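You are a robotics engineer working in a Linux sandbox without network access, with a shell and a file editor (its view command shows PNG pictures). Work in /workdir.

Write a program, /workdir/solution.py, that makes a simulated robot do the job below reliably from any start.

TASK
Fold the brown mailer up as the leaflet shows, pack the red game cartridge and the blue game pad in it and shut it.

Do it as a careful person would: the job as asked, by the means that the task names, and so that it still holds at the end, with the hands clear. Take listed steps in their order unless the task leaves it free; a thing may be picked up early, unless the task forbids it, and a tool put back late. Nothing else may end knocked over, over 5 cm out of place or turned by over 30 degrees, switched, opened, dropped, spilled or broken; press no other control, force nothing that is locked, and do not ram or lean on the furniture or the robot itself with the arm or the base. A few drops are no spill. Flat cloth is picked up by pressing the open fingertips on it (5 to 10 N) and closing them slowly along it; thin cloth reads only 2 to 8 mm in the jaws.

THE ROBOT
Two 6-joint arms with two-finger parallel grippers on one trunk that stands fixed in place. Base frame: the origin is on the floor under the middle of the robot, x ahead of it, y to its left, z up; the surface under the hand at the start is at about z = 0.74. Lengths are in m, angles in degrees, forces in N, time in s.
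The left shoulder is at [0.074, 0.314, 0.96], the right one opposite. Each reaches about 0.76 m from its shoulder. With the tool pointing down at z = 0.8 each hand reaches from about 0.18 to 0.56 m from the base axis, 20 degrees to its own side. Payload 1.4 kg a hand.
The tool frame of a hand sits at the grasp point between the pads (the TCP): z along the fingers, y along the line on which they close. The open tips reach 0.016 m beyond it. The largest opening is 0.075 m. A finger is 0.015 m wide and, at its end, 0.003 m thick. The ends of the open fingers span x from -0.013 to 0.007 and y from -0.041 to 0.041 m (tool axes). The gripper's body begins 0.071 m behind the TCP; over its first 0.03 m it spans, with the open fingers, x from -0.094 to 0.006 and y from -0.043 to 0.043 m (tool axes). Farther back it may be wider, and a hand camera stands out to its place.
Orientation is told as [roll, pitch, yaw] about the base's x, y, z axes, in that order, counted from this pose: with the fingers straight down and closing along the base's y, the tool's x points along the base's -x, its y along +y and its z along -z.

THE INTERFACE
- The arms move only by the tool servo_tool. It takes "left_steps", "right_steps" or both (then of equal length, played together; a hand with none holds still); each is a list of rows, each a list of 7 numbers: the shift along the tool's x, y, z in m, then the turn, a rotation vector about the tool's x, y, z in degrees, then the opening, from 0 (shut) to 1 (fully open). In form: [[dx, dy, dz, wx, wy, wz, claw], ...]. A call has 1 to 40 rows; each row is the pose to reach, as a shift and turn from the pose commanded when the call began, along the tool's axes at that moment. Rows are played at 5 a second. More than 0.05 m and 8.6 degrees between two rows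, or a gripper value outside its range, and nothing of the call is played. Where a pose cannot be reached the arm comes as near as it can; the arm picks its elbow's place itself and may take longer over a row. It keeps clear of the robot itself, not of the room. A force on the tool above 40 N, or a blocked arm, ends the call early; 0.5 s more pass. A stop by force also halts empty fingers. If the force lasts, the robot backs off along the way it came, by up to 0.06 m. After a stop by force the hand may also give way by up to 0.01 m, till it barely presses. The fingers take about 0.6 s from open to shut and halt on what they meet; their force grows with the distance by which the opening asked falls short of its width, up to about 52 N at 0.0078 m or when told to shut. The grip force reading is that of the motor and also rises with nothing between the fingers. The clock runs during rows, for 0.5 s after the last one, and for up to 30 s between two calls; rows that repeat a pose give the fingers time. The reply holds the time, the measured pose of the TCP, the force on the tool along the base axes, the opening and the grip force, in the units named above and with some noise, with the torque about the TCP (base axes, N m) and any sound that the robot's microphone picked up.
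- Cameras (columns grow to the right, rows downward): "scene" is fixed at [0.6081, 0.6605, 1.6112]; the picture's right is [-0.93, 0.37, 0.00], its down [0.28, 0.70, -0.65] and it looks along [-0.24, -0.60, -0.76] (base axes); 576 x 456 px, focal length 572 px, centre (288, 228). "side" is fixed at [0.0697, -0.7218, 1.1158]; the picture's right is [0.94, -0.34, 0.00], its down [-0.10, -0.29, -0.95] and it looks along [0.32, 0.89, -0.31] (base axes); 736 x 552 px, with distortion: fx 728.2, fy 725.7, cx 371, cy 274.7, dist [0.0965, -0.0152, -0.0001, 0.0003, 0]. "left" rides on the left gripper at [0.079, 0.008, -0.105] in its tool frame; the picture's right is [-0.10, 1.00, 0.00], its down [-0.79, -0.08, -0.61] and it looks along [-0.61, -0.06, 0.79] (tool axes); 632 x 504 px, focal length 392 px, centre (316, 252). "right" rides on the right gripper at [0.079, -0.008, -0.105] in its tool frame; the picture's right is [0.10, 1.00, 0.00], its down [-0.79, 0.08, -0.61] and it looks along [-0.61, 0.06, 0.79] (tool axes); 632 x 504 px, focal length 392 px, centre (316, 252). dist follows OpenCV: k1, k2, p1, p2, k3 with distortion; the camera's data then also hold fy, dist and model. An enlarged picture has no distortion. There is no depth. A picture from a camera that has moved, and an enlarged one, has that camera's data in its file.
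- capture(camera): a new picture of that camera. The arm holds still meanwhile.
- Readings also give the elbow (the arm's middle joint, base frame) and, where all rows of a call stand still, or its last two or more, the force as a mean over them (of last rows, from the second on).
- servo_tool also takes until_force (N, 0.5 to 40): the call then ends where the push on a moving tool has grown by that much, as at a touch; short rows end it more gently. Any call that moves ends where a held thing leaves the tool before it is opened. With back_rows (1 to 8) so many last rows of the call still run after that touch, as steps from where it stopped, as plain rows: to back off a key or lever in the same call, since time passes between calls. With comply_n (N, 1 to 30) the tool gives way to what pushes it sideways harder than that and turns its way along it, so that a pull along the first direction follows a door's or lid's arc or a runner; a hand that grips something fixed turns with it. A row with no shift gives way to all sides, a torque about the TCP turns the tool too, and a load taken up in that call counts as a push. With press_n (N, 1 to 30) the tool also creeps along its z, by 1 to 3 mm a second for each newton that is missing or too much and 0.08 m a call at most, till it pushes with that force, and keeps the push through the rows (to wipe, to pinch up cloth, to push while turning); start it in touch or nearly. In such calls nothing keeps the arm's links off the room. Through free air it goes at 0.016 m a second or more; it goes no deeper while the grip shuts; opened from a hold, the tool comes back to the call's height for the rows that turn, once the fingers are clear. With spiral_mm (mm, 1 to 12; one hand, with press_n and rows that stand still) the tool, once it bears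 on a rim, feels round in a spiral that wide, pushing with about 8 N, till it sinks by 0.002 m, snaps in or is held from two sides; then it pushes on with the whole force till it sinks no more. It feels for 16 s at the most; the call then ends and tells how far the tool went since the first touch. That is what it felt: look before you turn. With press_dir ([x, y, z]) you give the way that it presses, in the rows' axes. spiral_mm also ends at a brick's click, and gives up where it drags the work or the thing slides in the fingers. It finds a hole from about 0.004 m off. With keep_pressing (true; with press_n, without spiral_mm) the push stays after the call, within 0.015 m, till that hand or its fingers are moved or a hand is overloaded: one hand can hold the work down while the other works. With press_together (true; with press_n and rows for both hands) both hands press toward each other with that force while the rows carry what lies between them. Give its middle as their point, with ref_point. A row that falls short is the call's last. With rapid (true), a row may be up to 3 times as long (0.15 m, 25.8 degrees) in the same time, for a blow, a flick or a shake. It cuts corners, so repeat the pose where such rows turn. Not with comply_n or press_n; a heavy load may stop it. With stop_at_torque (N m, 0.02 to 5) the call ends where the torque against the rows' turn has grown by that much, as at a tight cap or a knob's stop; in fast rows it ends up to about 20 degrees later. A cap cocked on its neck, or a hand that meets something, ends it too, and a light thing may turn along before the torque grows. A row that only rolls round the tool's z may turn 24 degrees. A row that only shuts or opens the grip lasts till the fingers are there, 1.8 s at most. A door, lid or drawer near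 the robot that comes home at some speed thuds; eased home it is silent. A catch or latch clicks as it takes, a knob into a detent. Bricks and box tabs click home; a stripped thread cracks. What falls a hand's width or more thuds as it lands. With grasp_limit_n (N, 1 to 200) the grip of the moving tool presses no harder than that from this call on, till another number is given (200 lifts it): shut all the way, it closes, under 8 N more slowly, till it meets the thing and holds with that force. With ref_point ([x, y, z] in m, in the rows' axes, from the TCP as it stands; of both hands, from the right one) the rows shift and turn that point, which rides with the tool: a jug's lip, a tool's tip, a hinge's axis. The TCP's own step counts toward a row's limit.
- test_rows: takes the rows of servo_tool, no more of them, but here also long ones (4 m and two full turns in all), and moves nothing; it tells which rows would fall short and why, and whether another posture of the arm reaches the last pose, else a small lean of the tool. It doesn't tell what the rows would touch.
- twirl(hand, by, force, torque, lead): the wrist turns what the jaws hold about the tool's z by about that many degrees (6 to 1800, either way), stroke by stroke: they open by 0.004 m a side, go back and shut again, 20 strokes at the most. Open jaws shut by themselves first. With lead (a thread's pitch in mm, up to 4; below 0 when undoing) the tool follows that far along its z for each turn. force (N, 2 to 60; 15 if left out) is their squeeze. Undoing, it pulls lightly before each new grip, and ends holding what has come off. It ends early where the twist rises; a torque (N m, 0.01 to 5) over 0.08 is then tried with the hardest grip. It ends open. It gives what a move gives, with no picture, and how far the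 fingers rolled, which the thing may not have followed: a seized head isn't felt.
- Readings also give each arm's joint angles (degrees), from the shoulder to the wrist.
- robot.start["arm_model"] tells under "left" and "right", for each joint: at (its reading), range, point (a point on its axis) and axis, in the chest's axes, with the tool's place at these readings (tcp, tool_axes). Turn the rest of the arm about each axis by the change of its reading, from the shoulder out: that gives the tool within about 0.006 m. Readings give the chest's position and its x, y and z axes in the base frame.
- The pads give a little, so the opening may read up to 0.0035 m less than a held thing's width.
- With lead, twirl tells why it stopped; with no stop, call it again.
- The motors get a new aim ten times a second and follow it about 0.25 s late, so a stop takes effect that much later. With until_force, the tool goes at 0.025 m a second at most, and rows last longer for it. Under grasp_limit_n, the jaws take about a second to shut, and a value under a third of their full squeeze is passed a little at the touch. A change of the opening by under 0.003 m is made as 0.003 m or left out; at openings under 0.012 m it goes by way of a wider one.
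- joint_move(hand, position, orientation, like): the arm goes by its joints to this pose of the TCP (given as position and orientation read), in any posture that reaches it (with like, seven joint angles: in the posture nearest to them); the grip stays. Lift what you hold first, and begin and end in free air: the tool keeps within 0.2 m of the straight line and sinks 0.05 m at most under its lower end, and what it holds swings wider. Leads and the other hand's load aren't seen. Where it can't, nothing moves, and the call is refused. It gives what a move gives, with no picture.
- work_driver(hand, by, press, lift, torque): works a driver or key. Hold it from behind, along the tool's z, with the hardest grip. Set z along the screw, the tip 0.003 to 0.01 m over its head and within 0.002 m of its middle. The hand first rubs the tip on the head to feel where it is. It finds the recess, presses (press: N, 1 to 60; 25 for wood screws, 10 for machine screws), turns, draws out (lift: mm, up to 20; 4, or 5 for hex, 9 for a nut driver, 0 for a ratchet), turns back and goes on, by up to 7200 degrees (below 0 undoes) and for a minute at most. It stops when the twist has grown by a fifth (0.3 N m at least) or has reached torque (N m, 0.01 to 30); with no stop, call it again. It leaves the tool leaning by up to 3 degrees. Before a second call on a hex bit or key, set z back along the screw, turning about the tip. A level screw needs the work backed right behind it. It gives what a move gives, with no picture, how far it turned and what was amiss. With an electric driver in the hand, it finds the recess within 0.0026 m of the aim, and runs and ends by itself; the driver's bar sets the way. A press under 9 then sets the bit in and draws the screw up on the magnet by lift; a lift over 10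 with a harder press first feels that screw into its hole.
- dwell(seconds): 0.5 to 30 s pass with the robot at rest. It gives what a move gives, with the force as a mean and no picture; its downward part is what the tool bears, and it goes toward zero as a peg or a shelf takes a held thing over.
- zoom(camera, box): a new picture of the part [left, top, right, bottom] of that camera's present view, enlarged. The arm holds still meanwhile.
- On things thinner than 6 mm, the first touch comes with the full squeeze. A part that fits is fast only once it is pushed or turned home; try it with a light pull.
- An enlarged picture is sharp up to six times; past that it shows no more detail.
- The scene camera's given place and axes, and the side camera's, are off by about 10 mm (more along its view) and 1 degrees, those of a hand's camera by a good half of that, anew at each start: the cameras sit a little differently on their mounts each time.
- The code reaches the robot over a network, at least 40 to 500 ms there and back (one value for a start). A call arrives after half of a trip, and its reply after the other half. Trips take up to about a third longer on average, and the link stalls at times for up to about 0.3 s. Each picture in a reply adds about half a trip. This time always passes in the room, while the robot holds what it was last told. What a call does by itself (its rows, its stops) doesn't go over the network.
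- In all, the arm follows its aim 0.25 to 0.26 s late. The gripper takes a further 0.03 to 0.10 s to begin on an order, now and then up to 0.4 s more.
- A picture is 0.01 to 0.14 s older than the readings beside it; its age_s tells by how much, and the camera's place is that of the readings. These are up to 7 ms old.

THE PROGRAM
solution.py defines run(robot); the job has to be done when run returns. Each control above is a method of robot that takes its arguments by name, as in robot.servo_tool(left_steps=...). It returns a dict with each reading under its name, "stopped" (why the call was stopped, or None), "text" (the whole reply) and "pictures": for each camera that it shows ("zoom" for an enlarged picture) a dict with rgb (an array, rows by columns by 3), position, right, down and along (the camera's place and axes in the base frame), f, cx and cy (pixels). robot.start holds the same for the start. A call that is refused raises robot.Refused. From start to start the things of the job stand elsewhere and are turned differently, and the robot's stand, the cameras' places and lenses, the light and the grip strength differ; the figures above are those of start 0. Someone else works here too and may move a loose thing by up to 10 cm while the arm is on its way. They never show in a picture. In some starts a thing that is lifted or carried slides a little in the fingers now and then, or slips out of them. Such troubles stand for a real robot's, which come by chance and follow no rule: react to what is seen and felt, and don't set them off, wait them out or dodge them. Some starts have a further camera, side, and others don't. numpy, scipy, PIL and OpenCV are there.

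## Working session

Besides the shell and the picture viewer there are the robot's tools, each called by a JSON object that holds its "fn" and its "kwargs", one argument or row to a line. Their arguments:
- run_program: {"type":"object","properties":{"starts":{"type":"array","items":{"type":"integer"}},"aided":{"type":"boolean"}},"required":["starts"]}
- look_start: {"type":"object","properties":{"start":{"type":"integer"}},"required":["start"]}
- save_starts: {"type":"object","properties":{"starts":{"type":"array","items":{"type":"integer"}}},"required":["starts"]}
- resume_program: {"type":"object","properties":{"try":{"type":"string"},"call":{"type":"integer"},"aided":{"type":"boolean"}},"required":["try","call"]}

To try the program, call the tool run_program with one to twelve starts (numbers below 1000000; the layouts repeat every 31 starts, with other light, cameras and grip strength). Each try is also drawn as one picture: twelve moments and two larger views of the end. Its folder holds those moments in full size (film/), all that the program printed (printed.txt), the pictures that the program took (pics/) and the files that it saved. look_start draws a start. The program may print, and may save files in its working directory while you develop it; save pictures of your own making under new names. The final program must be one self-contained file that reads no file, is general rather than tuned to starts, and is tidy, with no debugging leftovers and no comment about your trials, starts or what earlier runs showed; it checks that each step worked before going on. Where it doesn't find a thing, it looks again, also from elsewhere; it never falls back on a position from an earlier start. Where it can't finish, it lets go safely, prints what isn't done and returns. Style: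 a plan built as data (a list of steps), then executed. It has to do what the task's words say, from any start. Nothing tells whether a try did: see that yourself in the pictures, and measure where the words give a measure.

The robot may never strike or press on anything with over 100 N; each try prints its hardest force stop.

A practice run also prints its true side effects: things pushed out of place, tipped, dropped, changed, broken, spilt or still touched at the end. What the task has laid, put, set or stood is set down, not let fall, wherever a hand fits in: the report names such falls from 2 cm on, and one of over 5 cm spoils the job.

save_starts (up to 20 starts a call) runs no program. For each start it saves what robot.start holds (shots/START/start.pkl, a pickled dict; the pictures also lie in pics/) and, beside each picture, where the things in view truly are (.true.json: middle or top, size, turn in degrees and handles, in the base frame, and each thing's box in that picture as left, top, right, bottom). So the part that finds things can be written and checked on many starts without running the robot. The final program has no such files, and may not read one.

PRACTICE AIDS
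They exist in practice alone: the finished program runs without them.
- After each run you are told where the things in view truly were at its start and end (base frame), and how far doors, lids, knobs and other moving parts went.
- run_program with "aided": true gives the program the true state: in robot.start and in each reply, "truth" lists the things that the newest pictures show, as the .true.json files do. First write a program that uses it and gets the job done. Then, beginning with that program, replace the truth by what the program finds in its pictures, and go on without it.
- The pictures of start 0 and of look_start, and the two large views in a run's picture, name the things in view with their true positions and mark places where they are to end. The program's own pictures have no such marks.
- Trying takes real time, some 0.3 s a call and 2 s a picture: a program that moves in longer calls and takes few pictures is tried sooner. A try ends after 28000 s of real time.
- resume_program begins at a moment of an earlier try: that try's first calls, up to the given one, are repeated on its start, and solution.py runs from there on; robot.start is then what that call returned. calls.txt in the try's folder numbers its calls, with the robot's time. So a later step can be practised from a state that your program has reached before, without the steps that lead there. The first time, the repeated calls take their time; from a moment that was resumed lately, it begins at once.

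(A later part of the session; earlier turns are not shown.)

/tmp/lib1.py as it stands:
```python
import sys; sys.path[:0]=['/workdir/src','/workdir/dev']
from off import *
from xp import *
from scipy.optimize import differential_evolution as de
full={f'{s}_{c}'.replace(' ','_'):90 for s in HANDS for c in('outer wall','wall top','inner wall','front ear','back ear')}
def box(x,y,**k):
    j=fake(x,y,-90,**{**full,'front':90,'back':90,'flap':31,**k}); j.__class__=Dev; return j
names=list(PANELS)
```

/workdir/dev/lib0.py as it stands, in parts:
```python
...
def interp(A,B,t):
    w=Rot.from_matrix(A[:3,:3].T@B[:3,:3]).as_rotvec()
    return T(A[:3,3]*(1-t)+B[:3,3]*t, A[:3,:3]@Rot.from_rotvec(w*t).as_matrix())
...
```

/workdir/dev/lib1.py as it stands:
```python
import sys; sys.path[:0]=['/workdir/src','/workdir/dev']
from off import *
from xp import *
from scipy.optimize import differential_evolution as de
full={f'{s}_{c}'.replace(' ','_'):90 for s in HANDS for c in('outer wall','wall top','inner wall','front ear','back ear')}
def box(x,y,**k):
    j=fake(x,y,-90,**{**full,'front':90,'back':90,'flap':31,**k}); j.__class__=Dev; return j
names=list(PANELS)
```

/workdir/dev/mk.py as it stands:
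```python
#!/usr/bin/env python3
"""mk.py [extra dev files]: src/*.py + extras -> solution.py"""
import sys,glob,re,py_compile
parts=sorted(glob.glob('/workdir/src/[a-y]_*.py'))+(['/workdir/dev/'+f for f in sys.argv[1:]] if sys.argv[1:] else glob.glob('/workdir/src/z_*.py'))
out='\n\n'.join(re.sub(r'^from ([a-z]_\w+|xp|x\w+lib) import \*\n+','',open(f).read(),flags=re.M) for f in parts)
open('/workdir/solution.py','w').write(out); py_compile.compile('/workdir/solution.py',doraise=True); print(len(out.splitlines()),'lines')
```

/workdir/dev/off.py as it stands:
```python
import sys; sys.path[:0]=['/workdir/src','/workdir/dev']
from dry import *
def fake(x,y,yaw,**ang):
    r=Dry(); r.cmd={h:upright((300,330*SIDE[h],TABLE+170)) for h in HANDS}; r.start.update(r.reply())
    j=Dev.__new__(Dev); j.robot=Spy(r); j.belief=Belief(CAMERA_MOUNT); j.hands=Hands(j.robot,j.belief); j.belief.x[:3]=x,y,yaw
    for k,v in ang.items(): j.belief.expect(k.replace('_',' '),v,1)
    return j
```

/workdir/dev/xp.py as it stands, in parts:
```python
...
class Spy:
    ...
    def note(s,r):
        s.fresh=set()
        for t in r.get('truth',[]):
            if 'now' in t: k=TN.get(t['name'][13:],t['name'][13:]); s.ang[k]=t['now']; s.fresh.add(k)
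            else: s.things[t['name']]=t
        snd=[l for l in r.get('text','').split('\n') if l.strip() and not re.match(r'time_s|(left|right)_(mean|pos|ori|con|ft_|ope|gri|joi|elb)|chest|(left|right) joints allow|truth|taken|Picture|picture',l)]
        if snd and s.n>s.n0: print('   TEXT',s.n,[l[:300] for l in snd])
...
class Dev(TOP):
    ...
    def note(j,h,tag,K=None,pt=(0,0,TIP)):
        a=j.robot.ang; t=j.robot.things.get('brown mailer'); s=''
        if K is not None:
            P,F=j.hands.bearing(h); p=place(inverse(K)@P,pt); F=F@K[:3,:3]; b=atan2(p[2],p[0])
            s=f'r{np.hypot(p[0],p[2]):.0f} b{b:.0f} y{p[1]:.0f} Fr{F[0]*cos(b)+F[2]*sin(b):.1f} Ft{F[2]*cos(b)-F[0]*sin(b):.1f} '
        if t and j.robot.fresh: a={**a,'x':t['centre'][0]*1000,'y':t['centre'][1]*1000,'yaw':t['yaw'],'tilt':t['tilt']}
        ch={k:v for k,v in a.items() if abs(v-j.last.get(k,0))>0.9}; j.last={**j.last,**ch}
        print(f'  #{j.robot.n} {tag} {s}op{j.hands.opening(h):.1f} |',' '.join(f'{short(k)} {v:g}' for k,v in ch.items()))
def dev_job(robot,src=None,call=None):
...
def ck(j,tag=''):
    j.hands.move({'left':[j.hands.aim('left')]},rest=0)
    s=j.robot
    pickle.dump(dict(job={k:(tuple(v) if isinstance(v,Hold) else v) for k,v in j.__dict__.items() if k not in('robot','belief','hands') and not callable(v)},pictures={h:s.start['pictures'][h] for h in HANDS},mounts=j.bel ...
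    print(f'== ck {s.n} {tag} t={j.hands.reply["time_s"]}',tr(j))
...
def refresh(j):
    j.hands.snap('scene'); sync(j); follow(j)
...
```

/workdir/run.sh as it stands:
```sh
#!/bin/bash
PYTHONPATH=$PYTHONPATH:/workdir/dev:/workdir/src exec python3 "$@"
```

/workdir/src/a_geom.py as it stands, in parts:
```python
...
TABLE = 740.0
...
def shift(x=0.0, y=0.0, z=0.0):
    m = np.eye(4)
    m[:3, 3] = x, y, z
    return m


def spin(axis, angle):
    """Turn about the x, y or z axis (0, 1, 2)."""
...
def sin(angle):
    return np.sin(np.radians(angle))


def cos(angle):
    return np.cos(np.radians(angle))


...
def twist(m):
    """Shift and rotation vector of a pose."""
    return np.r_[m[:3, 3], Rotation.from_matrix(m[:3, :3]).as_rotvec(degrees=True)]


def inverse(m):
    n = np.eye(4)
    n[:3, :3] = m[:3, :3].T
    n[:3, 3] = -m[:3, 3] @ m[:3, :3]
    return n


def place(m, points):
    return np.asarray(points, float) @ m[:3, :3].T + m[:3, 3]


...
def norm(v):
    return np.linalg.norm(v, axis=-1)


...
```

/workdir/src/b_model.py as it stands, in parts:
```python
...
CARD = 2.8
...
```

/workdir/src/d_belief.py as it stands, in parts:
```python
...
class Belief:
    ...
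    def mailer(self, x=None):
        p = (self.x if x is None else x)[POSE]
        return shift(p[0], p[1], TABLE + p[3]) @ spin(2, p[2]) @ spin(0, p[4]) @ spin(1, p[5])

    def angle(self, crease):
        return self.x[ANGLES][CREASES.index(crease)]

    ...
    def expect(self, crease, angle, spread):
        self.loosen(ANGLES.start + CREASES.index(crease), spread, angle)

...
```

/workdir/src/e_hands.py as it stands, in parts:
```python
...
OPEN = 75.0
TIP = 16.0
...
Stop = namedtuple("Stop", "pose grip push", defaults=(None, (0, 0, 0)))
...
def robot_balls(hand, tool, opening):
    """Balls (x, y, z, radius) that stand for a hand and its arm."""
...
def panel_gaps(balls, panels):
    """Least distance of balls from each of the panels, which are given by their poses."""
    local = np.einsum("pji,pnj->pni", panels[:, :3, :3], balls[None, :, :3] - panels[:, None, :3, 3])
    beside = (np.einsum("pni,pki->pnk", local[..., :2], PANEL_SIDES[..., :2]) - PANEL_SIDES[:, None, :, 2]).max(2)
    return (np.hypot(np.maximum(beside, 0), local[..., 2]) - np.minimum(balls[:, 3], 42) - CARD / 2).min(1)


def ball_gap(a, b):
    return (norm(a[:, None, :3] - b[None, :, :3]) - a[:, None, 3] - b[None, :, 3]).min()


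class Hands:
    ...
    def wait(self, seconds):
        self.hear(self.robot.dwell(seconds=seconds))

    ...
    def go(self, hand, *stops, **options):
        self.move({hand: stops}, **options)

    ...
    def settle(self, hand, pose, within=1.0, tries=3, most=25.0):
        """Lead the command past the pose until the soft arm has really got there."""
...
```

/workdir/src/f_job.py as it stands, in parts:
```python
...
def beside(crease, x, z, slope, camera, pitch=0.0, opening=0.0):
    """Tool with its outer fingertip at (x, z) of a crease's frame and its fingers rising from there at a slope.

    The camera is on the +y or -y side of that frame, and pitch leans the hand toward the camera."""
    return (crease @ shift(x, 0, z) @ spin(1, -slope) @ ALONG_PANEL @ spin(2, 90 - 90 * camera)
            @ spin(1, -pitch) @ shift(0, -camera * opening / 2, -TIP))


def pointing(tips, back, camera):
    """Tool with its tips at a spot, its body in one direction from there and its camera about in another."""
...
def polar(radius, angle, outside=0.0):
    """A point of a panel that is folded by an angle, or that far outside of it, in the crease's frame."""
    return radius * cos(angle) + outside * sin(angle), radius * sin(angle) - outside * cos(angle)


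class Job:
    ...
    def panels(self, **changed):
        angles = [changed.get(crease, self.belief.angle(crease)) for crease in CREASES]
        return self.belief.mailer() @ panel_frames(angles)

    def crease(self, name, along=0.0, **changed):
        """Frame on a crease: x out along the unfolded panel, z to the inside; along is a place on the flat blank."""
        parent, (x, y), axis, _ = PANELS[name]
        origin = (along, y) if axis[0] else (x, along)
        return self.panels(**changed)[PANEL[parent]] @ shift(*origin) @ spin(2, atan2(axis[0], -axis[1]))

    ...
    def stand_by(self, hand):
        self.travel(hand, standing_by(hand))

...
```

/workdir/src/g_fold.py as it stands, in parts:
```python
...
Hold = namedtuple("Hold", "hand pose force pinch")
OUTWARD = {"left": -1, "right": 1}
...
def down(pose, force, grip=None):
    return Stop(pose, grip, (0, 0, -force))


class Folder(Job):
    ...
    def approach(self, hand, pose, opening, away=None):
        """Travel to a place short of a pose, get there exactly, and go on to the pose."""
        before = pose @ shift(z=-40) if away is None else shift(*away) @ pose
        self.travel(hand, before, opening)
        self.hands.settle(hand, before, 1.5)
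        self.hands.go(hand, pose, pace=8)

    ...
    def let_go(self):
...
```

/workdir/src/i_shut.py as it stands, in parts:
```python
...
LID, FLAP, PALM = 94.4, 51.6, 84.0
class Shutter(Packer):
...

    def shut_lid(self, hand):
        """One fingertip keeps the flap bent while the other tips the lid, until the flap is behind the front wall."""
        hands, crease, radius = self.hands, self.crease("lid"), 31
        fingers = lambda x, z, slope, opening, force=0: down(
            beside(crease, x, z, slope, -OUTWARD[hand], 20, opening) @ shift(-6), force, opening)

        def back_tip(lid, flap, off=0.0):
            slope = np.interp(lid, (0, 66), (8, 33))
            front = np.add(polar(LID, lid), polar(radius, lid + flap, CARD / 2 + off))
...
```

{"fn": "resume_program", "kwargs": {
  "try": "045_start3",
  "call": 266,
  "aided": true
}}

```text
start 3: the program ran to its end; ended at 913 s after 118 calls; force stops 0; side effects: none; picture: runs/046_start3/film.png
truly, at the start (base frame, m): brown mailer middle [0.354, 0.161, 0.741], turned 25.0 degrees; red game cartridge middle [0.491, 0.365, 0.748], turned 108.0 degrees; brown mailer inside top [0.352, 0.164, 0.743], turned 25.0 degrees; blue game pad middle [0.388, -0.234, 0.748], turned -28.0 degrees; brown mailer left front ear middle [0.294, 0.049, 0.741], turned to -0.0 degrees (shut 90.0, open 0.0); brown mailer left inner wall middle [0.194, 0.086, 0.741], turned to -0.0 degrees (shut 90.0, open 0.0); brown mailer left wall top middle [0.223, 0.1, 0.741], turned to -0.0 degrees (shut 90.0, open 0.0); brown mailer left outer wall middle [0.252, 0.113, 0.741], turned to -0.0 degrees (shut 90.0, open 0.0); brown mailer front wall middle [0.387, 0.09, 0.741], turned to 0.0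 degrees (shut 90.0, open 0.0); brown mailer back wall middle [0.321, 0.231, 0.741], turned to -0.0 degrees (shut 90.0, open 0.0); brown mailer lid middle [0.289, 0.301, 0.741], turned to -0.0 degrees (shut 90.0, open 0.0); brown mailer left lid wing middle [0.205, 0.262, 0.741], turned to 0.0 degrees (shut 90.0, open 0.0); brown mailer left back ear middle [0.23, 0.187, 0.741], turned to 0.0 degrees (shut 90.0, open 0.0); brown mailer right lid wing middle [0.374, 0.34, 0.741], turned to 0.0 degrees (shut 90.0, open 0.0); brown mailer right back ear middle [0.414, 0.273, 0.741], turned to 0.0 degrees (shut 90.0, open 0.0); brown mailer tuck flap middle [0.259, 0.367, 0.741], turned to -0.0 degrees (shut 90.0, open 0.0)
truly, at the end (base frame, m): brown mailer middle [0.43, 0.047, 0.741], turned -86.0 degrees; brown mailer inside top [0.434, 0.047, 0.743], turned -86.0 degrees; blue game pad middle [0.433, 0.049, 0.767], turned 4.0 degrees; brown mailer left wall top middle [0.425, 0.127, 0.799], turned to 91.1 degrees (shut 90.0, open 0.0); brown mailer left lid wing middle [0.424, 0.114, 0.811], turned to 102.1 degrees (shut 90.0, open 0.0); brown mailer left front ear middle [0.398, 0.125, 0.769], turned to 89.4 degrees (shut 90.0, open 0.0); brown mailer left outer wall middle [0.425, 0.13, 0.771], turned to 89.5 degrees (shut 90.0, open 0.0); brown mailer left inner wall middle [0.426, 0.123, 0.771], turned to 88.1 degrees (shut 90.0, open 0.0); brown mailer left back ear middle [0.453, 0.129, 0.769], turned to 89.4 degrees (shut 90.0, open 0.0); brown mailer tuck flap middle [0.378, 0.044, 0.848], turned to 53.7 degrees (shut 90.0, open 0.0); brown mailer lid middle [0.44, 0.048, 0.828], turned to 52.6 degrees (shut 90.0, open 0.0); brown mailer front wall middle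 [0.382, 0.044, 0.77], turned to 90.8 degrees (shut 90.0, open 0.0); brown mailer right wall top middle [0.435, -0.033, 0.799], turned to 93.0 degrees (shut 90.0, open 0.0); brown mailer right front ear middle [0.408, -0.035, 0.769], turned to 89.4 degrees (shut 90.0, open 0.0); brown mailer right lid wing middle [0.432, -0.022, 0.811], turned to 98.0 degrees (shut 90.0, open 0.0); brown mailer back wall middle [0.479, 0.05, 0.771], turned to 91.2 degrees (shut 90.0, open 0.0)
truly, parts that move: brown mailer left front ear turns from 90 (shut) to 0 (open) degrees: -0 at the start, -23.5 to 132.8 on the way, 89.4 at the end; brown mailer left inner wall turns from 90 (shut) to 0 (open) degrees: -0 at the start, -0 to 105.2 on the way, 88.1 at the end; brown mailer left wall top turns from 90 (shut) to 0 (open) degrees: -0 at the start, -0 to 98.7 on the way, 91.1 at the end; brown mailer left outer wall turns from 90 (shut) to 0 (open) degrees: -0 at the start, -0 to 90.4 on the way, 89.5 at the end; brown mailer front wall turns from 90 (shut) to 0 (open) degrees: 0 at the start, 0 to 91.3 on the way, 90.8 at the end; brown mailer back wall turns from 90 (shut) to 0 (open) degrees: -0 at the start, -0 to 91.3 on the way, 91.2 at the end; brown mailer lid turns from 90 (shut) to 0 (open) degrees: -0 at the start, -7.2 to 86.1 on the way, 52.6 at the end; brown mailer left lid wing turns from 90 (shut) to 0 (open) degrees: 0 at the start, -1.6 to 172 on the way, 102.1 at the end
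.3
== ck 329 right wing t=775.1 [0.422, 0.04, 0.741] -86.0 0 Lfroear 89.4 Linnwal 88.0 Lwaltop 91.3 Loutwal 89.5 fro 89.5 bac 89.1? lid -6.1? Lwin -1.2 Lbacear 89.4 Rwin 98.3 Rbacear 89.4 fla 29.9? Routwal 89.5 Rwaltop 93.2 Rinnwal 86.1 Rfroear 89.4
  #339 holds op2.6 | lid -1.2 Rwaltop 93.1 x 421 y 39 yaw -85
  #342 behind r41 b-17 y2 Fr-0.2 Ft-0.5 op0.0 | 
  #343 sweep 18 r38 b23 y3 Fr-0.4 Ft1.8 op0.0 | bac 91.1 Lwin 11.2 til 1
  #344 sweep 59 r33 b44 y-0 Fr-0.9 Ft3.3 op0.0 | fro 91.2 Lwin 25.5 til 2
  #345 sweep 80 r34 b77 y-1 Fr-0.1 Ft3.8 op0.0 | lid 5.5 Lwin 73.8
  #346 sweep 113 r39 b120 y-3 Fr-0.2 Ft1.4 op0.0 | fro 89.5 lid -3.4 Lwin 127.5 yaw -86 til 0
  #347 sweep 156 r35 b151 y2 Fr0.7 Ft3.8 op0.0 | lid -5.1 Lwin 161.3
  #348 sweep 158 r35 b168 y-10 Fr1.4 Ft3.7 op0.0 | bac 88 lid -7.2 Lwin 172
  #349 held r35 b169 y-10 Fr1.4 Ft3.7 op0.0 | x 422 y 38
  #350 wing op0.0 | Lwin 102.5
== ck 355 left wing t=831.7 [0.421, 0.039, 0.741] -85.0 0 Lfroear 89.4 Linnwal 88.1 Lwaltop 91.2 Loutwal 89.5 fro 89.5 bac 88.0? lid -7.2? Lwin 102.4 Lbacear 89.4 Rwin 98.2 Rbacear 89.4 fla 29.8? Routwal 89.5 Rwaltop 93.0 Rinnwal 86.2 Rfroear 89.4
  #361 cage r73 b177 y-43 Fr7.0 Ft2.8 op74.9 | bac 89.1 lid 1 fla 112.9 y 39 yaw -85 til 4
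  #362 flap op74.9 | lid -0.8 fla 60.9 y 38 yaw -86 til 0
== ck 364 flap t=858.9 [0.422, 0.038, 0.741] -86.0 0 Lfroear 89.4? Linnwal 88.1 Lwaltop 91.2 Loutwal 89.5? fro 89.5 bac 89.2 lid -0.8 Lwin 102.4 Lbacear 89.4 Rwin 98.2 Rbacear 89.4 fla 60.9 Routwal 89.5 Rwaltop 93.0 Rinnwal 86.2 Rfroear 89.4?
  #368 wedge (np.float64(3.2), 80, 1) [ 0.9 -0.9  0.3  0.4 -0.3 -0.4] op32.2 | lid 3.2 fla 81.3
  #369 wedge (np.float64(9.2), 108) [ 0.2 -2.6 -0.7  1.  -0.4 -0.4] op32.2 | bac 90.4 lid 9.3 fla 107.7
  #370 wedge (38, 116) [-1.  -0.5 -4.1  0.5 -0.4  0. ] op31.2 | lid 32.7 fla 115.9
  #371 wedge (50, 116) [-1.1 -2.2 -2.6  0.9 -0.3 -0.2] op31.5 | lid 49.7 fla 110.1 x 427 yaw -85
  #374 settled op31.5 | lid 53.5 fla 107.4 x 431 y 39 yaw -86
  #375 in 58 op32.5 | fro 90.5 lid 57 fla 103.8 x 437 y 40 yaw -85
  #376 in 67 op35.6 | lid 72 fla 87 x 441 y 41
  #377 opened op74.9 | lid 74.4 fla 66.5 x 437 y 43 yaw -86
  #378 down op74.9 | lid 85.7 fla 48.6 x 435 y 44
  #380 shut op74.9 | lid 58.8 fla 53.4 x 433 y 43
== ck 384 shut t=913.2 [0.43, 0.047, 0.741] -86.0 0 Lfroear 89.4 Linnwal 88.1 Lwaltop 91.1 Loutwal 89.5 fro 90.8 bac 91.2 lid 52.6 Lwin 102.1 Lbacear 89.4 Rwin 98.0 Rbacear 89.4? fla 53.7 Routwal 89.5? Rwaltop 93.0 Rinnwal 86.3? Rfroear 89.4
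```

```bash
cd /workdir; head -40 runs/046_start3/printed.txt | cut -c1-200
```

```text
  #274 picked [ 0.2  0.  -0.4  0.1 -0.  -0.1] op52.8 | bac 89.6 lid 0.7 fla 24.8 Routwal 89.5 x 420 y 38 yaw -87
  #282 put [-6.   4.8 -5.7 -1.1 -1.2  0.1] op52.8 | lid -0.7 x 421 y 39 til 3
  #284 out op59.0 | fla 29.9 x 420 yaw -86 til 0
== ck 287 cartridge t=683.6 [0.42, 0.039, 0.741] -86.0 0 Lfroear 89.4 Linnwal 88.0 Lwaltop 91.3 Loutwal 89.5 fro 89.1 bac 88.8? lid -1.2 Lwin -1.3 Lbacear 89.4 Rbacear 89.4? fla 29.9 Routwal 89.5? Rwa
{'name': 'red game cartridge', 'centre': [0.433, 0.035, 0.751], 'size': [0.054, 0.066, 0.016], 'yaw': 5.0, 'tilt': 0, 'foot_top_z': [0.743, 0.759]}
  #294 picked [ 0.1  0.8  0.4 -0.1 -0.1 -0.2] op47.1 | 
  #303 put [ 1.7  2.   0.3 -0.5  0.4  0.1] op47.1 | 
  #305 out op53.0 | 
== ck 308 pad t=726.9 [0.42, 0.039, 0.741] -86.0 0 Lfroear 89.4 Linnwal 88.0 Lwaltop 91.3 Loutwal 89.5 fro 89.2 bac 89.0? lid -1.2 Lwin -1.3 Lbacear 89.4 Rbacear 89.4? fla 29.9 Routwal 89.5 Rwaltop 93
{'name': 'blue game pad', 'centre': [0.421, 0.042, 0.767], 'size': [0.048, 0.092, 0.016], 'yaw': 5.0, 'tilt': 0, 'foot_top_z': [0.759, 0.775]}
  #314 holds op2.6 | x 422
  #317 behind r39 b-11 y-4 Fr0.3 Ft-0.7 op0.0 | 
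  #318 sweep 19 r39 b25 y-4 Fr-0.8 Ft1.6 op0.0 | fro 90.9 bac 91.3 Rwin 14.4 til 1
  #319 sweep 61 r36 b52 y-3 Fr-1.1 Ft2.5 op0.0 | lid 4.9 Rwin 42.7 x 421 til 2
  #320 sweep 88 r42 b91 y-2 Fr-0.7 Ft2.7 op0.0 | fro 89.7 lid 0.6 Rwin 95.3 til 0
  #321 sweep 127 r40 b130 y3 Fr-0.5 Ft3.0 op0.0 | lid -3.8 Rwin 136.6 x 422 y 40
  #322 sweep 158 r35 b162 y8 Fr1.3 Ft4.8 op0.0 | lid -6.1 Rwin 165.7
  #323 held r36 b162 y8 Fr1.2 Ft4.6 op0.0 | 
  #324 wing op0.0 | bac 89 Rwin 98.3
== ck 329 right wing t=775.1 [0.422, 0.04, 0.741] -86.0 0 Lfroear 89.4 Linnwal 88.0 Lwaltop 91.3 Loutwal 89.5 fro 89.5 bac 89.1? lid -6.1? Lwin -1.2 Lbacear 89.4 Rwin 98.3 Rbacear 89.4 fla 29.9? Routw
  #339 holds op2.6 | lid -1.2 Rwaltop 93.1 x 421 y 39 yaw -85
  #342 behind r41 b-17 y2 Fr-0.2 Ft-0.5 op0.0 | 
  #343 sweep 18 r38 b23 y3 Fr-0.4 Ft1.8 op0.0 | bac 91.1 Lwin 11.2 til 1
  #344 sweep 59 r33 b44 y-0 Fr-0.9 Ft3.3 op0.0 | fro 91.2 Lwin 25.5 til 2
  #345 sweep 80 r34 b77 y-1 Fr-0.1 Ft3.8 op0.0 | lid 5.5 Lwin 73.8
  #346 sweep 113 r39 b120 y-3 Fr-0.2 Ft1.4 op0.0 | fro 89.5 lid -3.4 Lwin 127.5 yaw -86 til 0
  #347 sweep 156 r35 b151 y2 Fr0.7 Ft3.8 op0.0 | lid -5.1 Lwin 161.3
  #348 sweep 158 r35 b168 y-10 Fr1.4 Ft3.7 op0.0 | bac 88 lid -7.2 Lwin 172
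  #349 held r35 b169 y-10 Fr1.4 Ft3.7 op0.0 | x 422 y 38
  #350 wing op0.0 | Lwin 102.5
== ck 355 left wing t=831.7 [0.421, 0.039, 0.741] -85.0 0 Lfroear 89.4 Linnwal 88.1 Lwaltop 91.2 Loutwal 89.5 fro 89.5 bac 88.0? lid -7.2? Lwin 102.4 Lbacear 89.4 Rwin 98.2 Rbacear 89.4 fla 29.8? Rout
  #361 cage r73 b177 y-43 Fr7.0 Ft2.8 op74.9 | bac 89.1 lid 1 fla 112.9 y 39 yaw -85 til 4
  #362 flap op74.9 | lid -0.8 fla 60.9 y 38 yaw -86 til 0
== ck 364 flap t=858.9 [0.422, 0.038, 0.741] -86.0 0 Lfroear 89.4? Linnwal 88.1 Lwaltop 91.2 Loutwal 89.5? fro 89.5 bac 89.2 lid -0.8 Lwin 102.4 Lbacear 89.4 Rwin 98.2 Rbacear 89.4 fla 60.9 Routwal 89
  #368 wedge (np.float64(3.2), 80, 1) [ 0.9 -0.9  0.3  0.4 -0.3 -0.4] op32.2 | lid 3.2 fla 81.3
  #369 wedge (np.float64(9.2), 108) [ 0.2 -2.6 -0.7  1.  -0.4 -0.4] op32.2 | bac 90.4 lid 9.3 fla 107.7
  #370 wedge (38, 116) [-1.  -0.5 -4.1  0.5 -0.4  0. ] op31.2 | lid 32.7 fla 115.9
  #371 wedge (50, 116) [-1.1 -2.2 -2.6  0.9 -0.3 -0.2] op31.5 | lid 49.7 fla 110.1 x 427 yaw -85
  #374 settled op31.5 | lid 53.5 fla 107.4 x 431 y 39 yaw -86
  #375 in 58 op32.5 | fro 90.5 lid 57 fla 103.8 x 437 y 40 yaw -85
```

```bash
cd /workdir; python3 - <<'E'
s=open('/workdir/src/i_shut.py').read()
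a=s.index('    def shut_lid')
s=s[:a]+'''    def on_lid(self, hand, x, z, slope, opening, force=0.0):
        """The open fingers across the lid's crease, the hind tip at (x, z) of that crease."""
        return down(beside(self.crease("lid"), x, z, slope, -OUTWARD[hand], 20, opening) @ shift(-6), force, opening)

    @staticmethod
    def wedge(lid, flap, off=0.0):
        """Place, slope and opening of fingers that have one tip on the lid and the other on the flap."""
        slope = np.interp(lid, (20, 67), (5, 27))
        front = np.add(polar(LID, lid), polar(35, lid + flap, CARD / 2 + off))
        across, normal = np.array(polar(0, slope, 1)), np.array(polar(0, lid, 1))
        opening = min((CARD / 2 + off - front @ normal) / (across @ normal), OPEN)
        return *(front + opening * across), slope, opening

    def back_up(self, hand):
        """Set the shut fingers behind the back wall, so that the mailer cannot slide away."""
        side = OUTWARD[hand]
        behind = lambda y: self.belief.mailer() @ pointing((8 * side, y, 25), (0.75 * side, 0.35, 0.55), (0, 0, 1))
        self.approach(hand, behind(62), 0, self.belief.mailer()[:3, :3] @ (20 * side, 15, 20))
        self.hands.settle(hand, behind(62), 1.5)
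        self.hands.go(hand, self.hands.lead(hand, behind(62)) @ behind(53), pace=4)
        self.hands.settle(hand, behind(53), 1.5, 1)
        self.hold = Hold(hand, behind(62), 0, False)
        self.note(hand, f"backs {place(inverse(self.belief.mailer()) @ self.hands.pose(hand), (0, 0, TIP))}")  # dev

    def shut_lid(self, hand):
        """One fingertip keeps the flap bent while the other tips the lid, until the flap is behind the front wall."""
        hands, bent = self.hands, 118
        wedge = lambda lid, flap, off=0.0: self.on_lid(hand, *self.wedge(lid, flap, off), np.interp(flap, (60, 100), (0, 2.5)))
        lid, flap = self.belief.angle("lid"), self.belief.angle("flap")
        start = wedge(lid, flap, 8)
        self.approach(hand, start.pose, start.grip, (0, 0, 20))
        for way in (((lid + 2, 65, 3), (lid + 4, 80, 1), (lid + 6, 95), (lid + 10, 108)), ((max(25, lid + 11), 114), (max(38, lid + 12), bent)), ((50, bent),)):  # dev
            hands.go(hand, *[wedge(*w) for w in way], pace=6)  # dev
            self.note(hand, f"wedge {way[-1]} {twist(inverse(wedge(*way[-1]).pose) @ hands.pose(hand))}")  # dev
        hands.settle(hand, wedge(50, bent).pose, 1.5)
        self.note(hand, "settled")  # dev
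        lead = hands.lead(hand, wedge(50, bent).pose)
        for a in (58, 66):  # dev
            hands.go(hand, Stop(lead @ wedge(a, bent).pose, wedge(a, bent).grip), pace=5, rest=2)  # dev
            self.note(hand, f"in {a}")  # dev
        along = norm(self.wedge(66, bent)[:2])
        press = lambda angle, slope, opening, force: self.on_lid(hand, *polar(along, angle, CARD / 2), slope, opening, force)
        hands.go(hand, press(67, 14, 52, 4), press(70, 5, OPEN, 4), pace=6)
        self.note(hand, "opened")  # dev
        hands.go(hand, press(80, 5, OPEN, 6), press(90, 5, OPEN, 8), press(90, 5, OPEN, 12), pace=5)
        self.note(hand, "down")  # dev
        hands.wait(8)
        hands.go(hand, press(90, 5, OPEN, 0), shift(z=40) @ press(90, 5, OPEN, 0).pose)
        self.let_go()
        self.belief.expect("lid", 88, 4)
        self.belief.expect("flap", 91, 2)
        self.note(hand, "shut")  # dev
'''
open('/workdir/src/i_shut.py','w').write(s)
E
cat > /tmp/s3.py <<'E'
from lib1 import *
js=[box(x,y,flap=60,left_wing=98,right_wing=98) for x,y in((400,10),(360,-5),(480,25),(360,25),(480,-5))]
j=js[0]
W=[j.on_lid('left',*j.wedge(*w)) for w in((0,60,8),(5,85),(10,108),(30,116),(50,118),(66,118))]+[j.on_lid('left',*polar(55,90),5,75)]
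hb=np.vstack([robot_balls('left',w.pose,w.grip) for w in W])
for k in js: print([round(k.hands.room('left',k.on_lid('left',*k.wedge(*w)).pose)) for w in((0,60,8),(10,108),(30,116),(66,118))])
print([np.round(j.wedge(*w),0) for w in((0,60,8),(10,108),(30,116),(50,118),(66,118))])
def pose(j,v):
    lean,b,roll,z,X=v
    return j.belief.mailer()@pointing((X,54,z),(sin(lean)*cos(b),sin(lean)*sin(b),cos(lean)),(0,0,1))@spin(2,roll)
def ev(v,show=False):
    b=robot_balls('right',pose(j,v),0); far=b[norm(b[:,:3]-place(pose(j,v),(0,0,TIP)))>35]
    g=min(panel_gaps(far,j.panels()).min(),panel_gaps(far,j.panels(lid=-7)).min()); t=(b[:,2]-b[:,3]).min()-TABLE
    room=min(k.hands.room('right',pose(k,v)) for k in js[1:]); o=ball_gap(b,hb)
    if show: print(v,'gap',g,'table',t,'room',room,'other',o)
    return -min(g*4,t,room,o/1.5)
for lo,hi in((-60,60),(120,240)):
    r=de(ev,[(35,70),(5,50),(lo,hi),(12,40),(0,22)],maxiter=25,popsize=8,seed=1,polish=False); ev(r.x,True)
ev(np.array([56,25,0,25,8.]),True)
E
./run.sh /tmp/s3.py
```

```text
[25, 38, 51, 57]
[30, 41, 54, 53]
[-8, 24, 42, 62]
[31, 43, 55, 47]
[-22, 11, 39, 65]
[array([123.,  -9.,   5.,  35.]), array([81., 13.,  5., 35.]), array([60., 33., 10., 36.]), array([39., 45., 19., 38.]), array([22., 47., 27., 43.])]
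[ 65.9   7.9 -59.   39.8   4. ] gap -0.4206852913161785 table -1.09266370591115 room -1.7367621716022086 other 27.316354258514693
[ 69.8   8.8 239.3  24.5  11.3] gap -0.24367252067699718 table 10.732361545482831 room -0.9164468234981769 other 58.55270411433369
[56. 25.  0. 25.  8.] gap -0.5572549887892353 table -20.390499610543884 room -53.82599214041443 other 36.00786402275807
```

```bash
cd /workdir; sed -i 's/slope = np.interp(lid, (20, 67), (5, 27))/slope = np.interp(lid, (0, 20, 67), (14, 10, 27))/' src/i_shut.py; sed -i 's/((400,10),(360,-5),(480,25),(360,25),(480,-5))/((400,10),(370,0),(455,20),(370,20),(455,0))/; s/return -min(g\*4,t,room,o\/1.5)/return -min(g*5+5,t,room,o\/1.5)/; s/for lo,hi in((-60,60),(120,240))/for lo,hi in((-100,0),(0,100),(100,180),(180,280))/; s/(35,70),(5,50)/(35,80),(5,50)/' /tmp/s3.py; ./run.sh /tmp/s3.py
```

```text
[38, 47, 56, 56]
[41, 49, 57, 54]
[31, 41, 51, 65]
[42, 50, 59, 49]
[29, 39, 49, 67]
[array([129.,  -9.,  14.,  36.]), array([85., 14., 12., 35.]), array([62., 34., 14., 35.]), array([40., 46., 21., 38.]), array([22., 47., 27., 43.])]
[ 69.7   8.3 -87.2  36.1   3.5] gap 2.754122916644999 table 21.345213266469955 room 18.81079666522281 other 56.3157288537519
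[50.4 23.5 20.  37.3 20.6] gap -0.41438032826128746 table 3.2567308859615878 room 2.466328906597937 other 44.172997478579646
[ 78.4  22.8 166.4  39.1  20.7] gap -8.245370929726313 table -34.481327981509594 room -31.41208414209416 other 31.89799156058821
[ 69.7   8.4 272.9  38.4   0.6] gap 2.790603485342072 table 23.605699541970125 room 18.924380488754593 other 55.313398262228915
[56. 25.  0. 25.  8.] gap -0.5572549887892353 table -20.390499610543884 room -28.162603636159133 other 43.7785707651158
```

```bash
cd /workdir; python3 - <<'E'
s=open('/workdir/src/i_shut.py').read()
s=s.replace("pointing((8 * side, y, 25), (0.75 * side, 0.35, 0.55), (0, 0, 1))","pointing((0, y, 34), (0.93 * side, 0.12, 0.35), (0, -1, 0))")
s=s.replace("behind(62)","behind(66)").replace("behind(53)","behind(56)").replace("(20 * side, 15, 20)","(20 * side, 12, 12)")
open('/workdir/src/i_shut.py','w').write(s)
E
cat > dev/x8.py <<'E'
from xp import *
def run(robot):
    j=dev_job(robot,'046_start3',364)
    j.back_up('right'); refresh(j); ck(j,'backed')
    j.shut_lid('left'); j.stand_by('left'); j.stand_by('right'); refresh(j); j.hands.wait(5); ck(j,'shut')
E
./run.sh dev/dry.py x8 046_start3 364 | tail -22 | cut -c1-150; python3 dev/mk.py xp.py x8.py
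```

```text
  #367 backs [-0. 56. 34.] op4.5 | 
== ck 369 backed t=9.4 [0.422, 0.038, 0.741] -86.0 0 Lfroear 89.4? Linnwal 88.1? Lwaltop 91.2? Loutwal 89.5? fro 89.5? bac 89.2? lid -0.8? Lwin 102.4?
  #372 wedge (np.float64(9.2), 108) [ 8.5 -9.3  7.   2.1  1.6 -0.5] op35.2 | 
  #373 wedge (38, 118) [  9.3 -11.    5.4   2.2   1.7  -0.4] op35.4 | 
  #374 wedge (50, 118) [  9.6 -12.4   4.6   2.5   1.7  -0.3] op37.7 | 
  #375 settled op37.7 | 
  #376 in 58 op39.9 | 
  #377 in 66 op42.6 | 
  #378 opened op75.0 | 
  #379 down op75.0 | 
  #383 shut op75.0 | 
== ck 388 shut t=60.2 [0.422, 0.038, 0.741] -86.0 0 Lfroear 89.4? Linnwal 88.1? Lwaltop 91.2? Loutwal 89.5? fro 89.5? bac 89.2? lid -0.8? Lwin 102.4? 
1457 lines
```

{"fn": "resume_program", "kwargs": {
  "try": "046_start3",
  "call": 364,
  "aided": true
}}

```text
start 3: the program ran to its end; ended at 944 s after 34 calls; force stops 0; side effects: none; picture: runs/047_start3/film.png
truly, at the start (base frame, m): brown mailer middle [0.354, 0.161, 0.741], turned 25.0 degrees; red game cartridge middle [0.491, 0.365, 0.748], turned 108.0 degrees; brown mailer inside top [0.352, 0.164, 0.743], turned 25.0 degrees; blue game pad middle [0.388, -0.234, 0.748], turned -28.0 degrees; brown mailer left front ear middle [0.294, 0.049, 0.741], turned to -0.0 degrees (shut 90.0, open 0.0); brown mailer left inner wall middle [0.194, 0.086, 0.741], turned to -0.0 degrees (shut 90.0, open 0.0); brown mailer left wall top middle [0.223, 0.1, 0.741], turned to -0.0 degrees (shut 90.0, open 0.0); brown mailer left outer wall middle [0.252, 0.113, 0.741], turned to -0.0 degrees (shut 90.0, open 0.0); brown mailer front wall middle [0.387, 0.09, 0.741], turned to 0.0 degrees (shut 90.0, open 0.0); brown mailer back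 wall middle [0.321, 0.231, 0.741], turned to -0.0 degrees (shut 90.0, open 0.0); brown mailer lid middle [0.289, 0.301, 0.741], turned to -0.0 degrees (shut 90.0, open 0.0); brown mailer left lid wing middle [0.205, 0.262, 0.741], turned to 0.0 degrees (shut 90.0, open 0.0); brown mailer left back ear middle [0.23, 0.187, 0.741], turned to 0.0 degrees (shut 90.0, open 0.0); brown mailer right lid wing middle [0.374, 0.34, 0.741], turned to 0.0 degrees (shut 90.0, open 0.0); brown mailer right back ear middle [0.414, 0.273, 0.741], turned to 0.0 degrees (shut 90.0, open 0.0); brown mailer tuck flap middle [0.259, 0.367, 0.741], turned to -0.0 degrees (shut 90.0, open 0.0)
truly, at the end (base frame, m): brown mailer middle [0.422, 0.04, 0.741], turned -84.0 degrees; red game cartridge middle [0.435, 0.036, 0.751], turned 6.0 degrees; blue game pad middle [0.423, 0.043, 0.767], turned 6.0 degrees; brown mailer left wall top middle [0.414, 0.12, 0.799], turned to 91.1 degrees (shut 90.0, open 0.0); brown mailer left front ear middle [0.386, 0.117, 0.769], turned to 89.4 degrees (shut 90.0, open 0.0); brown mailer left outer wall middle [0.413, 0.123, 0.771], turned to 89.5 degrees (shut 90.0, open 0.0); brown mailer left inner wall middle [0.414, 0.116, 0.771], turned to 88.2 degrees (shut 90.0, open 0.0); brown mailer left lid wing middle [0.416, 0.107, 0.777], turned to 102.2 degrees (shut 90.0, open 0.0); brown mailer lid middle [0.422, 0.04, 0.797], turned to 91.5 degrees (shut 90.0, open 0.0); brown mailer front wall middle [0.372, 0.035, 0.77], turned to 89.1 degrees (shut 90.0, open 0.0); brown mailer tuck flap middle [0.375, 0.035, 0.769], turned to 88.1 degrees (shut 90.0, open 0.0); brown mailer right wall top middle [0.429, -0.04, 0.799], turned to 92.9 degrees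 (shut 90.0, open 0.0); brown mailer right outer wall middle [0.43, -0.043, 0.771], turned to 89.5 degrees (shut 90.0, open 0.0); brown mailer back wall middle [0.47, 0.044, 0.771], turned to 91.3 degrees (shut 90.0, open 0.0); brown mailer right inner wall middle [0.429, -0.036, 0.771], turned to 86.4 degrees (shut 90.0, open 0.0); brown mailer right lid wing middle [0.43, -0.029, 0.776], turned to 98.1 degrees (shut 90.0, open 0.0)
truly, parts that move: brown mailer left front ear turns from 90 (shut) to 0 (open) degrees: -0 at the start, -0 to 89.4 on the way, 89.4 at the end; brown mailer left inner wall turns from 90 (shut) to 0 (open) degrees: -0 at the start, -0 to 88.2 on the way, 88.2 at the end; brown mailer left wall top turns from 90 (shut) to 0 (open) degrees: -0 at the start, -0 to 91.5 on the way, 91.1 at the end; brown mailer left outer wall turns from 90 (shut) to 0 (open) degrees: -0 at the start, -0 to 89.5 on the way, 89.5 at the end; brown mailer front wall turns from 90 (shut) to 0 (open) degrees: 0 at the start, 0 to 91.2 on the way, 89.1 at the end; brown mailer back wall turns from 90 (shut) to 0 (open) degrees: -0 at the start, -0 to 91.3 on the way, 91.3 at the end; brown mailer lid turns from 90 (shut) to 0 (open) degrees: -0 at the start, -7.2 to 91.5 on the way, 91.5 at the end; brown mailer left lid wing turns from 90 (shut) to 0 (open) degrees: 0 at the start, -1.3 to 172 on the way, 102.2 at the end
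  #374 backs [-0.1 55.1 33.2] op0.0 | x 420 y 39 yaw -85
== ck 376 backed t=883.4 [0.42, 0.039, 0.741] -85.0 0 Lfroear 89.4? Linnwal 88.1 Lwaltop 91.2 Loutwal 89.5 fro 89.5 bac 89.3 lid -0.8 Lwin 102.4 Lbacear 89.4? Rwin 98.2 Rbacear 89.4? fla 60.9 Routwal 89.5 Rwaltop 93.0 Rinnwal 86.2 Rfroear 89.4
  #380 wedge (np.float64(9.2), 108) [ 1.  -1.2 -1.2  0.3 -0.2  0. ] op36.4 | bac 90.4 lid 9.7 fla 109.1
  #381 wedge (38, 118) [-1.7  1.3 -8.7  0.3 -0.3  0. ] op35.1 | lid 28.8 fla 115.9
  #382 wedge (50, 118) [-0.8 -2.2 -4.9  1.1  0.1 -0. ] op36.1 | lid 47.8 fla 114.3 x 423
  #385 settled op36.4 | lid 52.8 fla 115.9 x 424 y 38
  #386 in 58 op39.0 | lid 61.4 x 425
  #387 in 66 op42.6 | lid 68.2
  #388 opened op74.9 | lid 65.6 fla 104.9 x 422 y 39 yaw -84
  #389 down op74.9 | lid 91.5 fla 88 y 40
  #393 shut op74.9 | 
== ck 398 shut t=943.9 [0.422, 0.04, 0.741] -84.0 0 Lfroear 89.4 Linnwal 88.2 Lwaltop 91.1 Loutwal 89.5 fro 89.1 bac 91.3 lid 91.5 Lwin 102.2 Lbacear 89.4? Rwin 98.1? Rbacear 89.4? fla 88.1 Routwal 89.5 Rwaltop 92.9 Rinnwal 86.4 Rfroear 89.4
```

View /workdir/runs/047_start3/film.png

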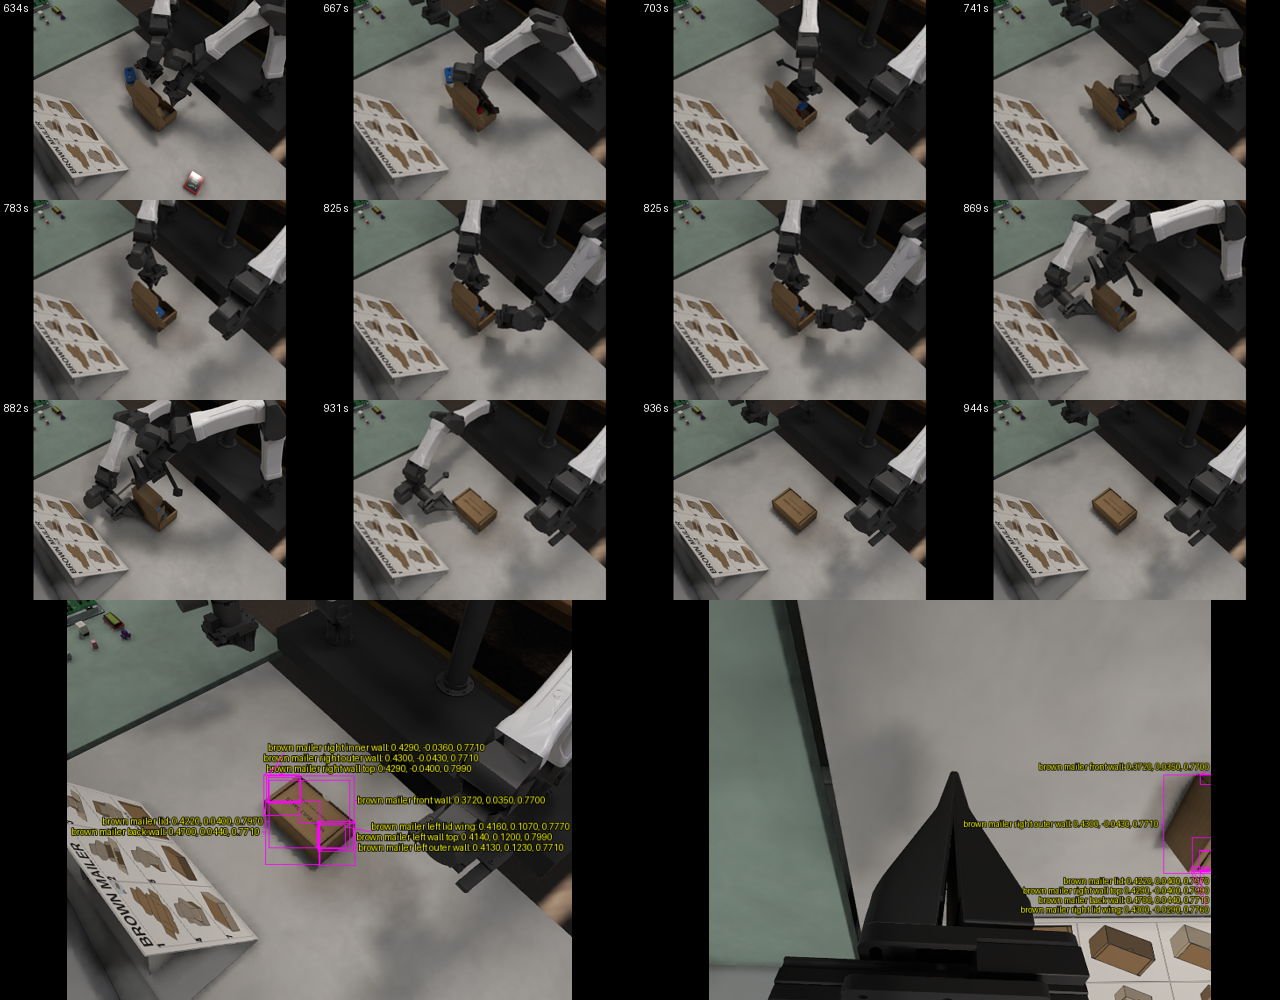

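```bash
cd /workdir
cat dev/x1.py; cat dev/x7.py dev/x7lib.py | head -60; cp -r src /tmp/src_047
```

```text
from xp import *
def drag(j,x,y,yaw):
    H=j.hands; B0=j.belief.mailer(); turn=wrap(yaw-j.heading()); p0=j.belief.x[:3].copy()
    loc={h:place(inverse(B0),B0[:3,3]+place(spin(2,-turn/2),(0,85*SIDE[h],0))) for h in HANDS}
    def tool(h,f,z): return upright(place(shift(p0[0]+(x-p0[0])*f,p0[1]+(y-p0[1])*f,TABLE+z)@spin(2,p0[2]+turn*f),loc[h]),0,28,110*SIDE[h])
    for h in HANDS: j.travel(h,tool(h,0,25),0)
    H.move({h:[tool(h,0,6),tool(h,0,-9)] for h in HANDS},pace=6)
    for h in HANDS: show(j,h,'pressed')
    H.move({h:[tool(h,f,-9) for f in np.linspace(0,1,8)] for h in HANDS},pace=8)
    for h in HANDS: show(j,h,'dragged',shift(x,y,TABLE)@spin(2,yaw))
    print(loc)
    now={h:H.pose(h) for h in HANDS}
    H.move({h:[now[h],shift(z=40)@now[h]] for h in HANDS})
    j.belief.x[:3]=x,y,p0[2]+turn; j.belief.jostle(12,5)
def run(robot):
    j=dev_job(robot); seed(j)
    for h in HANDS: j.stand_by(h)
    for h in HANDS:
        j.look(h); j.look(h,unlike=[j.camera(h)[:3,3]]); j.stand_by(h)
    ck(j,'calibrated')
    drag(j,360,0,0)
    j.stand_by('right'); j.look('left'); ck(j,'dragged')
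from x7lib import *
def run(robot):
    j=dev_job(robot,'013_start3',22); follow(j)
    fold_flat(j,'right','front',-35,58,131,'base',[(x,y) for x in (-35,-20) for y in (24,30)],hold=6)
    if j.robot.ang['front']<30: return
    j.stand_by('left'); j.look('right','front'); sync(j,'front'); j.stand_by('right')
    fold_flat(j,'left','flap',0,51.6,55,'lid',[(x,y) for x in (-15,0,15) for y in (135,155)])
    j.stand_by('right'); j.look('left','flap'); sync(j,'flap'); follow(j); ck(j,'flap up')
    raise_back(j,'left',113)
    j.stand_by('right'); j.look('left','back','lid'); j.stand_by('left'); j.look('right','back','lid');  ck(j,'back up')
from xp import *
def press_poses(j,panel,spots,opening):
    corners=np.array([(x,y*(opening/2+3),TIP) for x in (-6,6) for y in (-1,1)])
    for x,y in spots:
        for toward in range(0,360,30):
            for turn,lean in [(180,l) for l in (0,15,25,35,44)]+[(0,l) for l in (14,28)]+[(t,l) for t in (90,270,135,225) for l in (20,35,45,53) if not opening]:
                pose=upright((x,y,0),toward+turn,lean,toward)
                at=place(pose,corners*(1,1.2,1))
                if (panel_at(at)==PANEL[panel]).all(): yield (x,y,toward,turn,lean),j.belief.mailer()@shift(z=CARD-place(pose,corners)[:,2].min())@pose
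def press_plan(j,hand,panel,spots,avoid,opening,force):
    best=[]
    for tag,pose in press_poses(j,panel,spots,opening):
        room=min(j.hands.room(hand,pose),j.hands.room(hand,shift(z=25)@pose))
        if room<4: continue
        command=pushing(hand,pose,(0,0,-force)); room=min(room,joints_for(hand,command)[1]); lead=norm((command-pose)[:3,3])
        balls=robot_balls(hand,pose,opening)
        if room<2 or (balls[:,2]-balls[:,3])[2*len(FINGER_BALLS):].min()<TABLE+8: continue
        gap=min(min(ball_gap(balls,other)-5,np.min(panel_gaps(balls,panels)[moved],initial=99)) for other,panels,moved in avoid)
        best.append((min(gap,15)+0.3*min(room,15)-0.05*lead-0.5*max(lead-100,0),gap,room,lead,*tag,pose))
    b=max(best,key=lambda v:v[0]); print('  hold',np.round(b[:-1])); return b[-1]
def press_on(j,hand,panel,spots,avoid,opening=50,force=17):
    """Press a flat panel on the table with both fingertips, out of the way of what is to come."""
    pose=press_plan(j,hand,panel,spots,avoid,opening,force)
    j.travel(hand,shift(z=22)@pose,opening); j.hands.go(hand,shift(z=4)@pose,pace=8,rest=0); j.hands.go(hand,Stop(pose,None,(0,0,-force)),pace=20,rest=0)
    j.holding=(hand,pose,force)
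def let_go(j):
    h,pose,_=j.holding; j.hands.go(h,pose,pose@shift(z=-40),pace=25,rest=0); j.holding=None
def st(j,h,K,pt,*names):
    P,F=j.hands.bearing(h); p=place(inverse(K)@P,pt); F=F@K[:3,:3]; b=atan2(p[2],p[0])
    return f'[r{np.hypot(p[0],p[2]):.1f} b{b:.1f} y{p[1]:.0f} Fr{F[0]*cos(b)+F[2]*sin(b):.1f} Ft{F[2]*cos(b)-F[0]*sin(b):.1f} '+' '.join(f'{short(n)}={j.robot.ang[n]}{"" if n in j.robot.fresh else "?"}' for n in names)+']'
def raised(panels): return [i for i,p in enumerate(panels) if p[2,2]<0.99]
def sweep(j,h,K,pt,pose_at,bias,start,end,push=4,step=22,most=12,names=(),extra=None):
    """Lead a fingertip round a crease, pushing as hard as the panel has resisted so far."""
    a=start
    for _ in range(int((end-start)/step*2)+3 if extra is None else int((end-start)/step)+1+extra):
        goal=min(a+step,end)
        j.hands.go(h,*[Stop(pose_at(x),None,K[:3,:3]@np.insert(polar(-bias(x),x,-push),1,0)) for x in np.linspace(a,goal,4)[1:]],pace=9,rest=0)
        P,F=j.hands.bearing(h); p=place(inverse(K)@P,pt); F=F@K[:3,:3]; a=goal+wrap(atan2(p[2],p[0])-goal)
        push=np.clip(F[2]*cos(a)-F[0]*sin(a)+0.3*(goal-a>3),0,most); print('   ',round(goal),st(j,h,K,pt,*names))
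        if a>end-2.5: return True
    return False
def fold_flat(j,h,name,along,reach,peak,panel,spots,hold=0):
    H=j.hands; op=30; K=j.crease(name,along); c=j.near_side(K); W=lambda x,z: K[:3,:3]@(x,0,z); pt=(0,c*op/2,TIP); g=OTHER[h]
    T=lambda x,z,s: beside(K,x,z,s,c,0,op); S=lambda: st(j,h,K,pt,name)
    over=lambda b: T(*polar(reach-np.interp(b,(0,30,60),(2,8,13)),b),np.interp(b,(65,125),(72,45)))
    avoid=[(robot_balls(h,over(a),op),P,raised(P)) for a in np.linspace(10,peak,6) for P in [j.panels(**{name:a})]]
    press_on(j,g,panel,spots,avoid); _,gp,gf=j.holding
    r=reach-1
    j.travel(h,T(r+13,14,81),op); j.hands.snap('scene')
    seat=lambda s,P:[T(r+13,12,s),T(r+11,3,s),Stop(T(r+5,-1,s),None,W(0,-2)),Stop(T(r,-1,s),None,W(-2,-5)),Stop(T(r,-1,s),None,W(-P,-5))]
```

```bash
cd /workdir; cat dev/mont.py; ls shots/0 shots/0/pics; python3 dev/mont.py 6 330 $(for i in $(seq 0 29); do ls shots/$i/pics/*scene.png; done)
```

```text
import sys,glob
from PIL import Image, ImageDraw
def mont(files,out,cols=3,W=480,crop=None):
    ims=[Image.open(f).convert('RGB') for f in files]
    if crop: ims=[im.crop(crop) for im in ims]
    H=max(int(W*im.height/im.width) for im in ims)
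    M=Image.new('RGB',(W*cols,H*((len(ims)+cols-1)//cols)))
    for i,(im,f) in enumerate(zip(ims,files)):
        t=im.resize((W,int(W*im.height/im.width)),Image.LANCZOS); ImageDraw.Draw(t).text((3,3),f.split('/')[-1][:-4],fill=(255,255,0))
        M.paste(t,((i%cols)*W,(i//cols)*H))
    M.save(out)
if __name__=='__main__':
    mont(sys.argv[3:],'/workdir/pics/m.png',int(sys.argv[1]),int(sys.argv[2]))
shots/0:
pics
start.pkl

shots/0/pics:
000_left.json
000_left.png
000_left.true.json
000_right.json
000_right.png
000_right.true.json
000_scene.json
000_scene.png
000_scene.true.json
000_side.json
000_side.png
000_side.true.json
```

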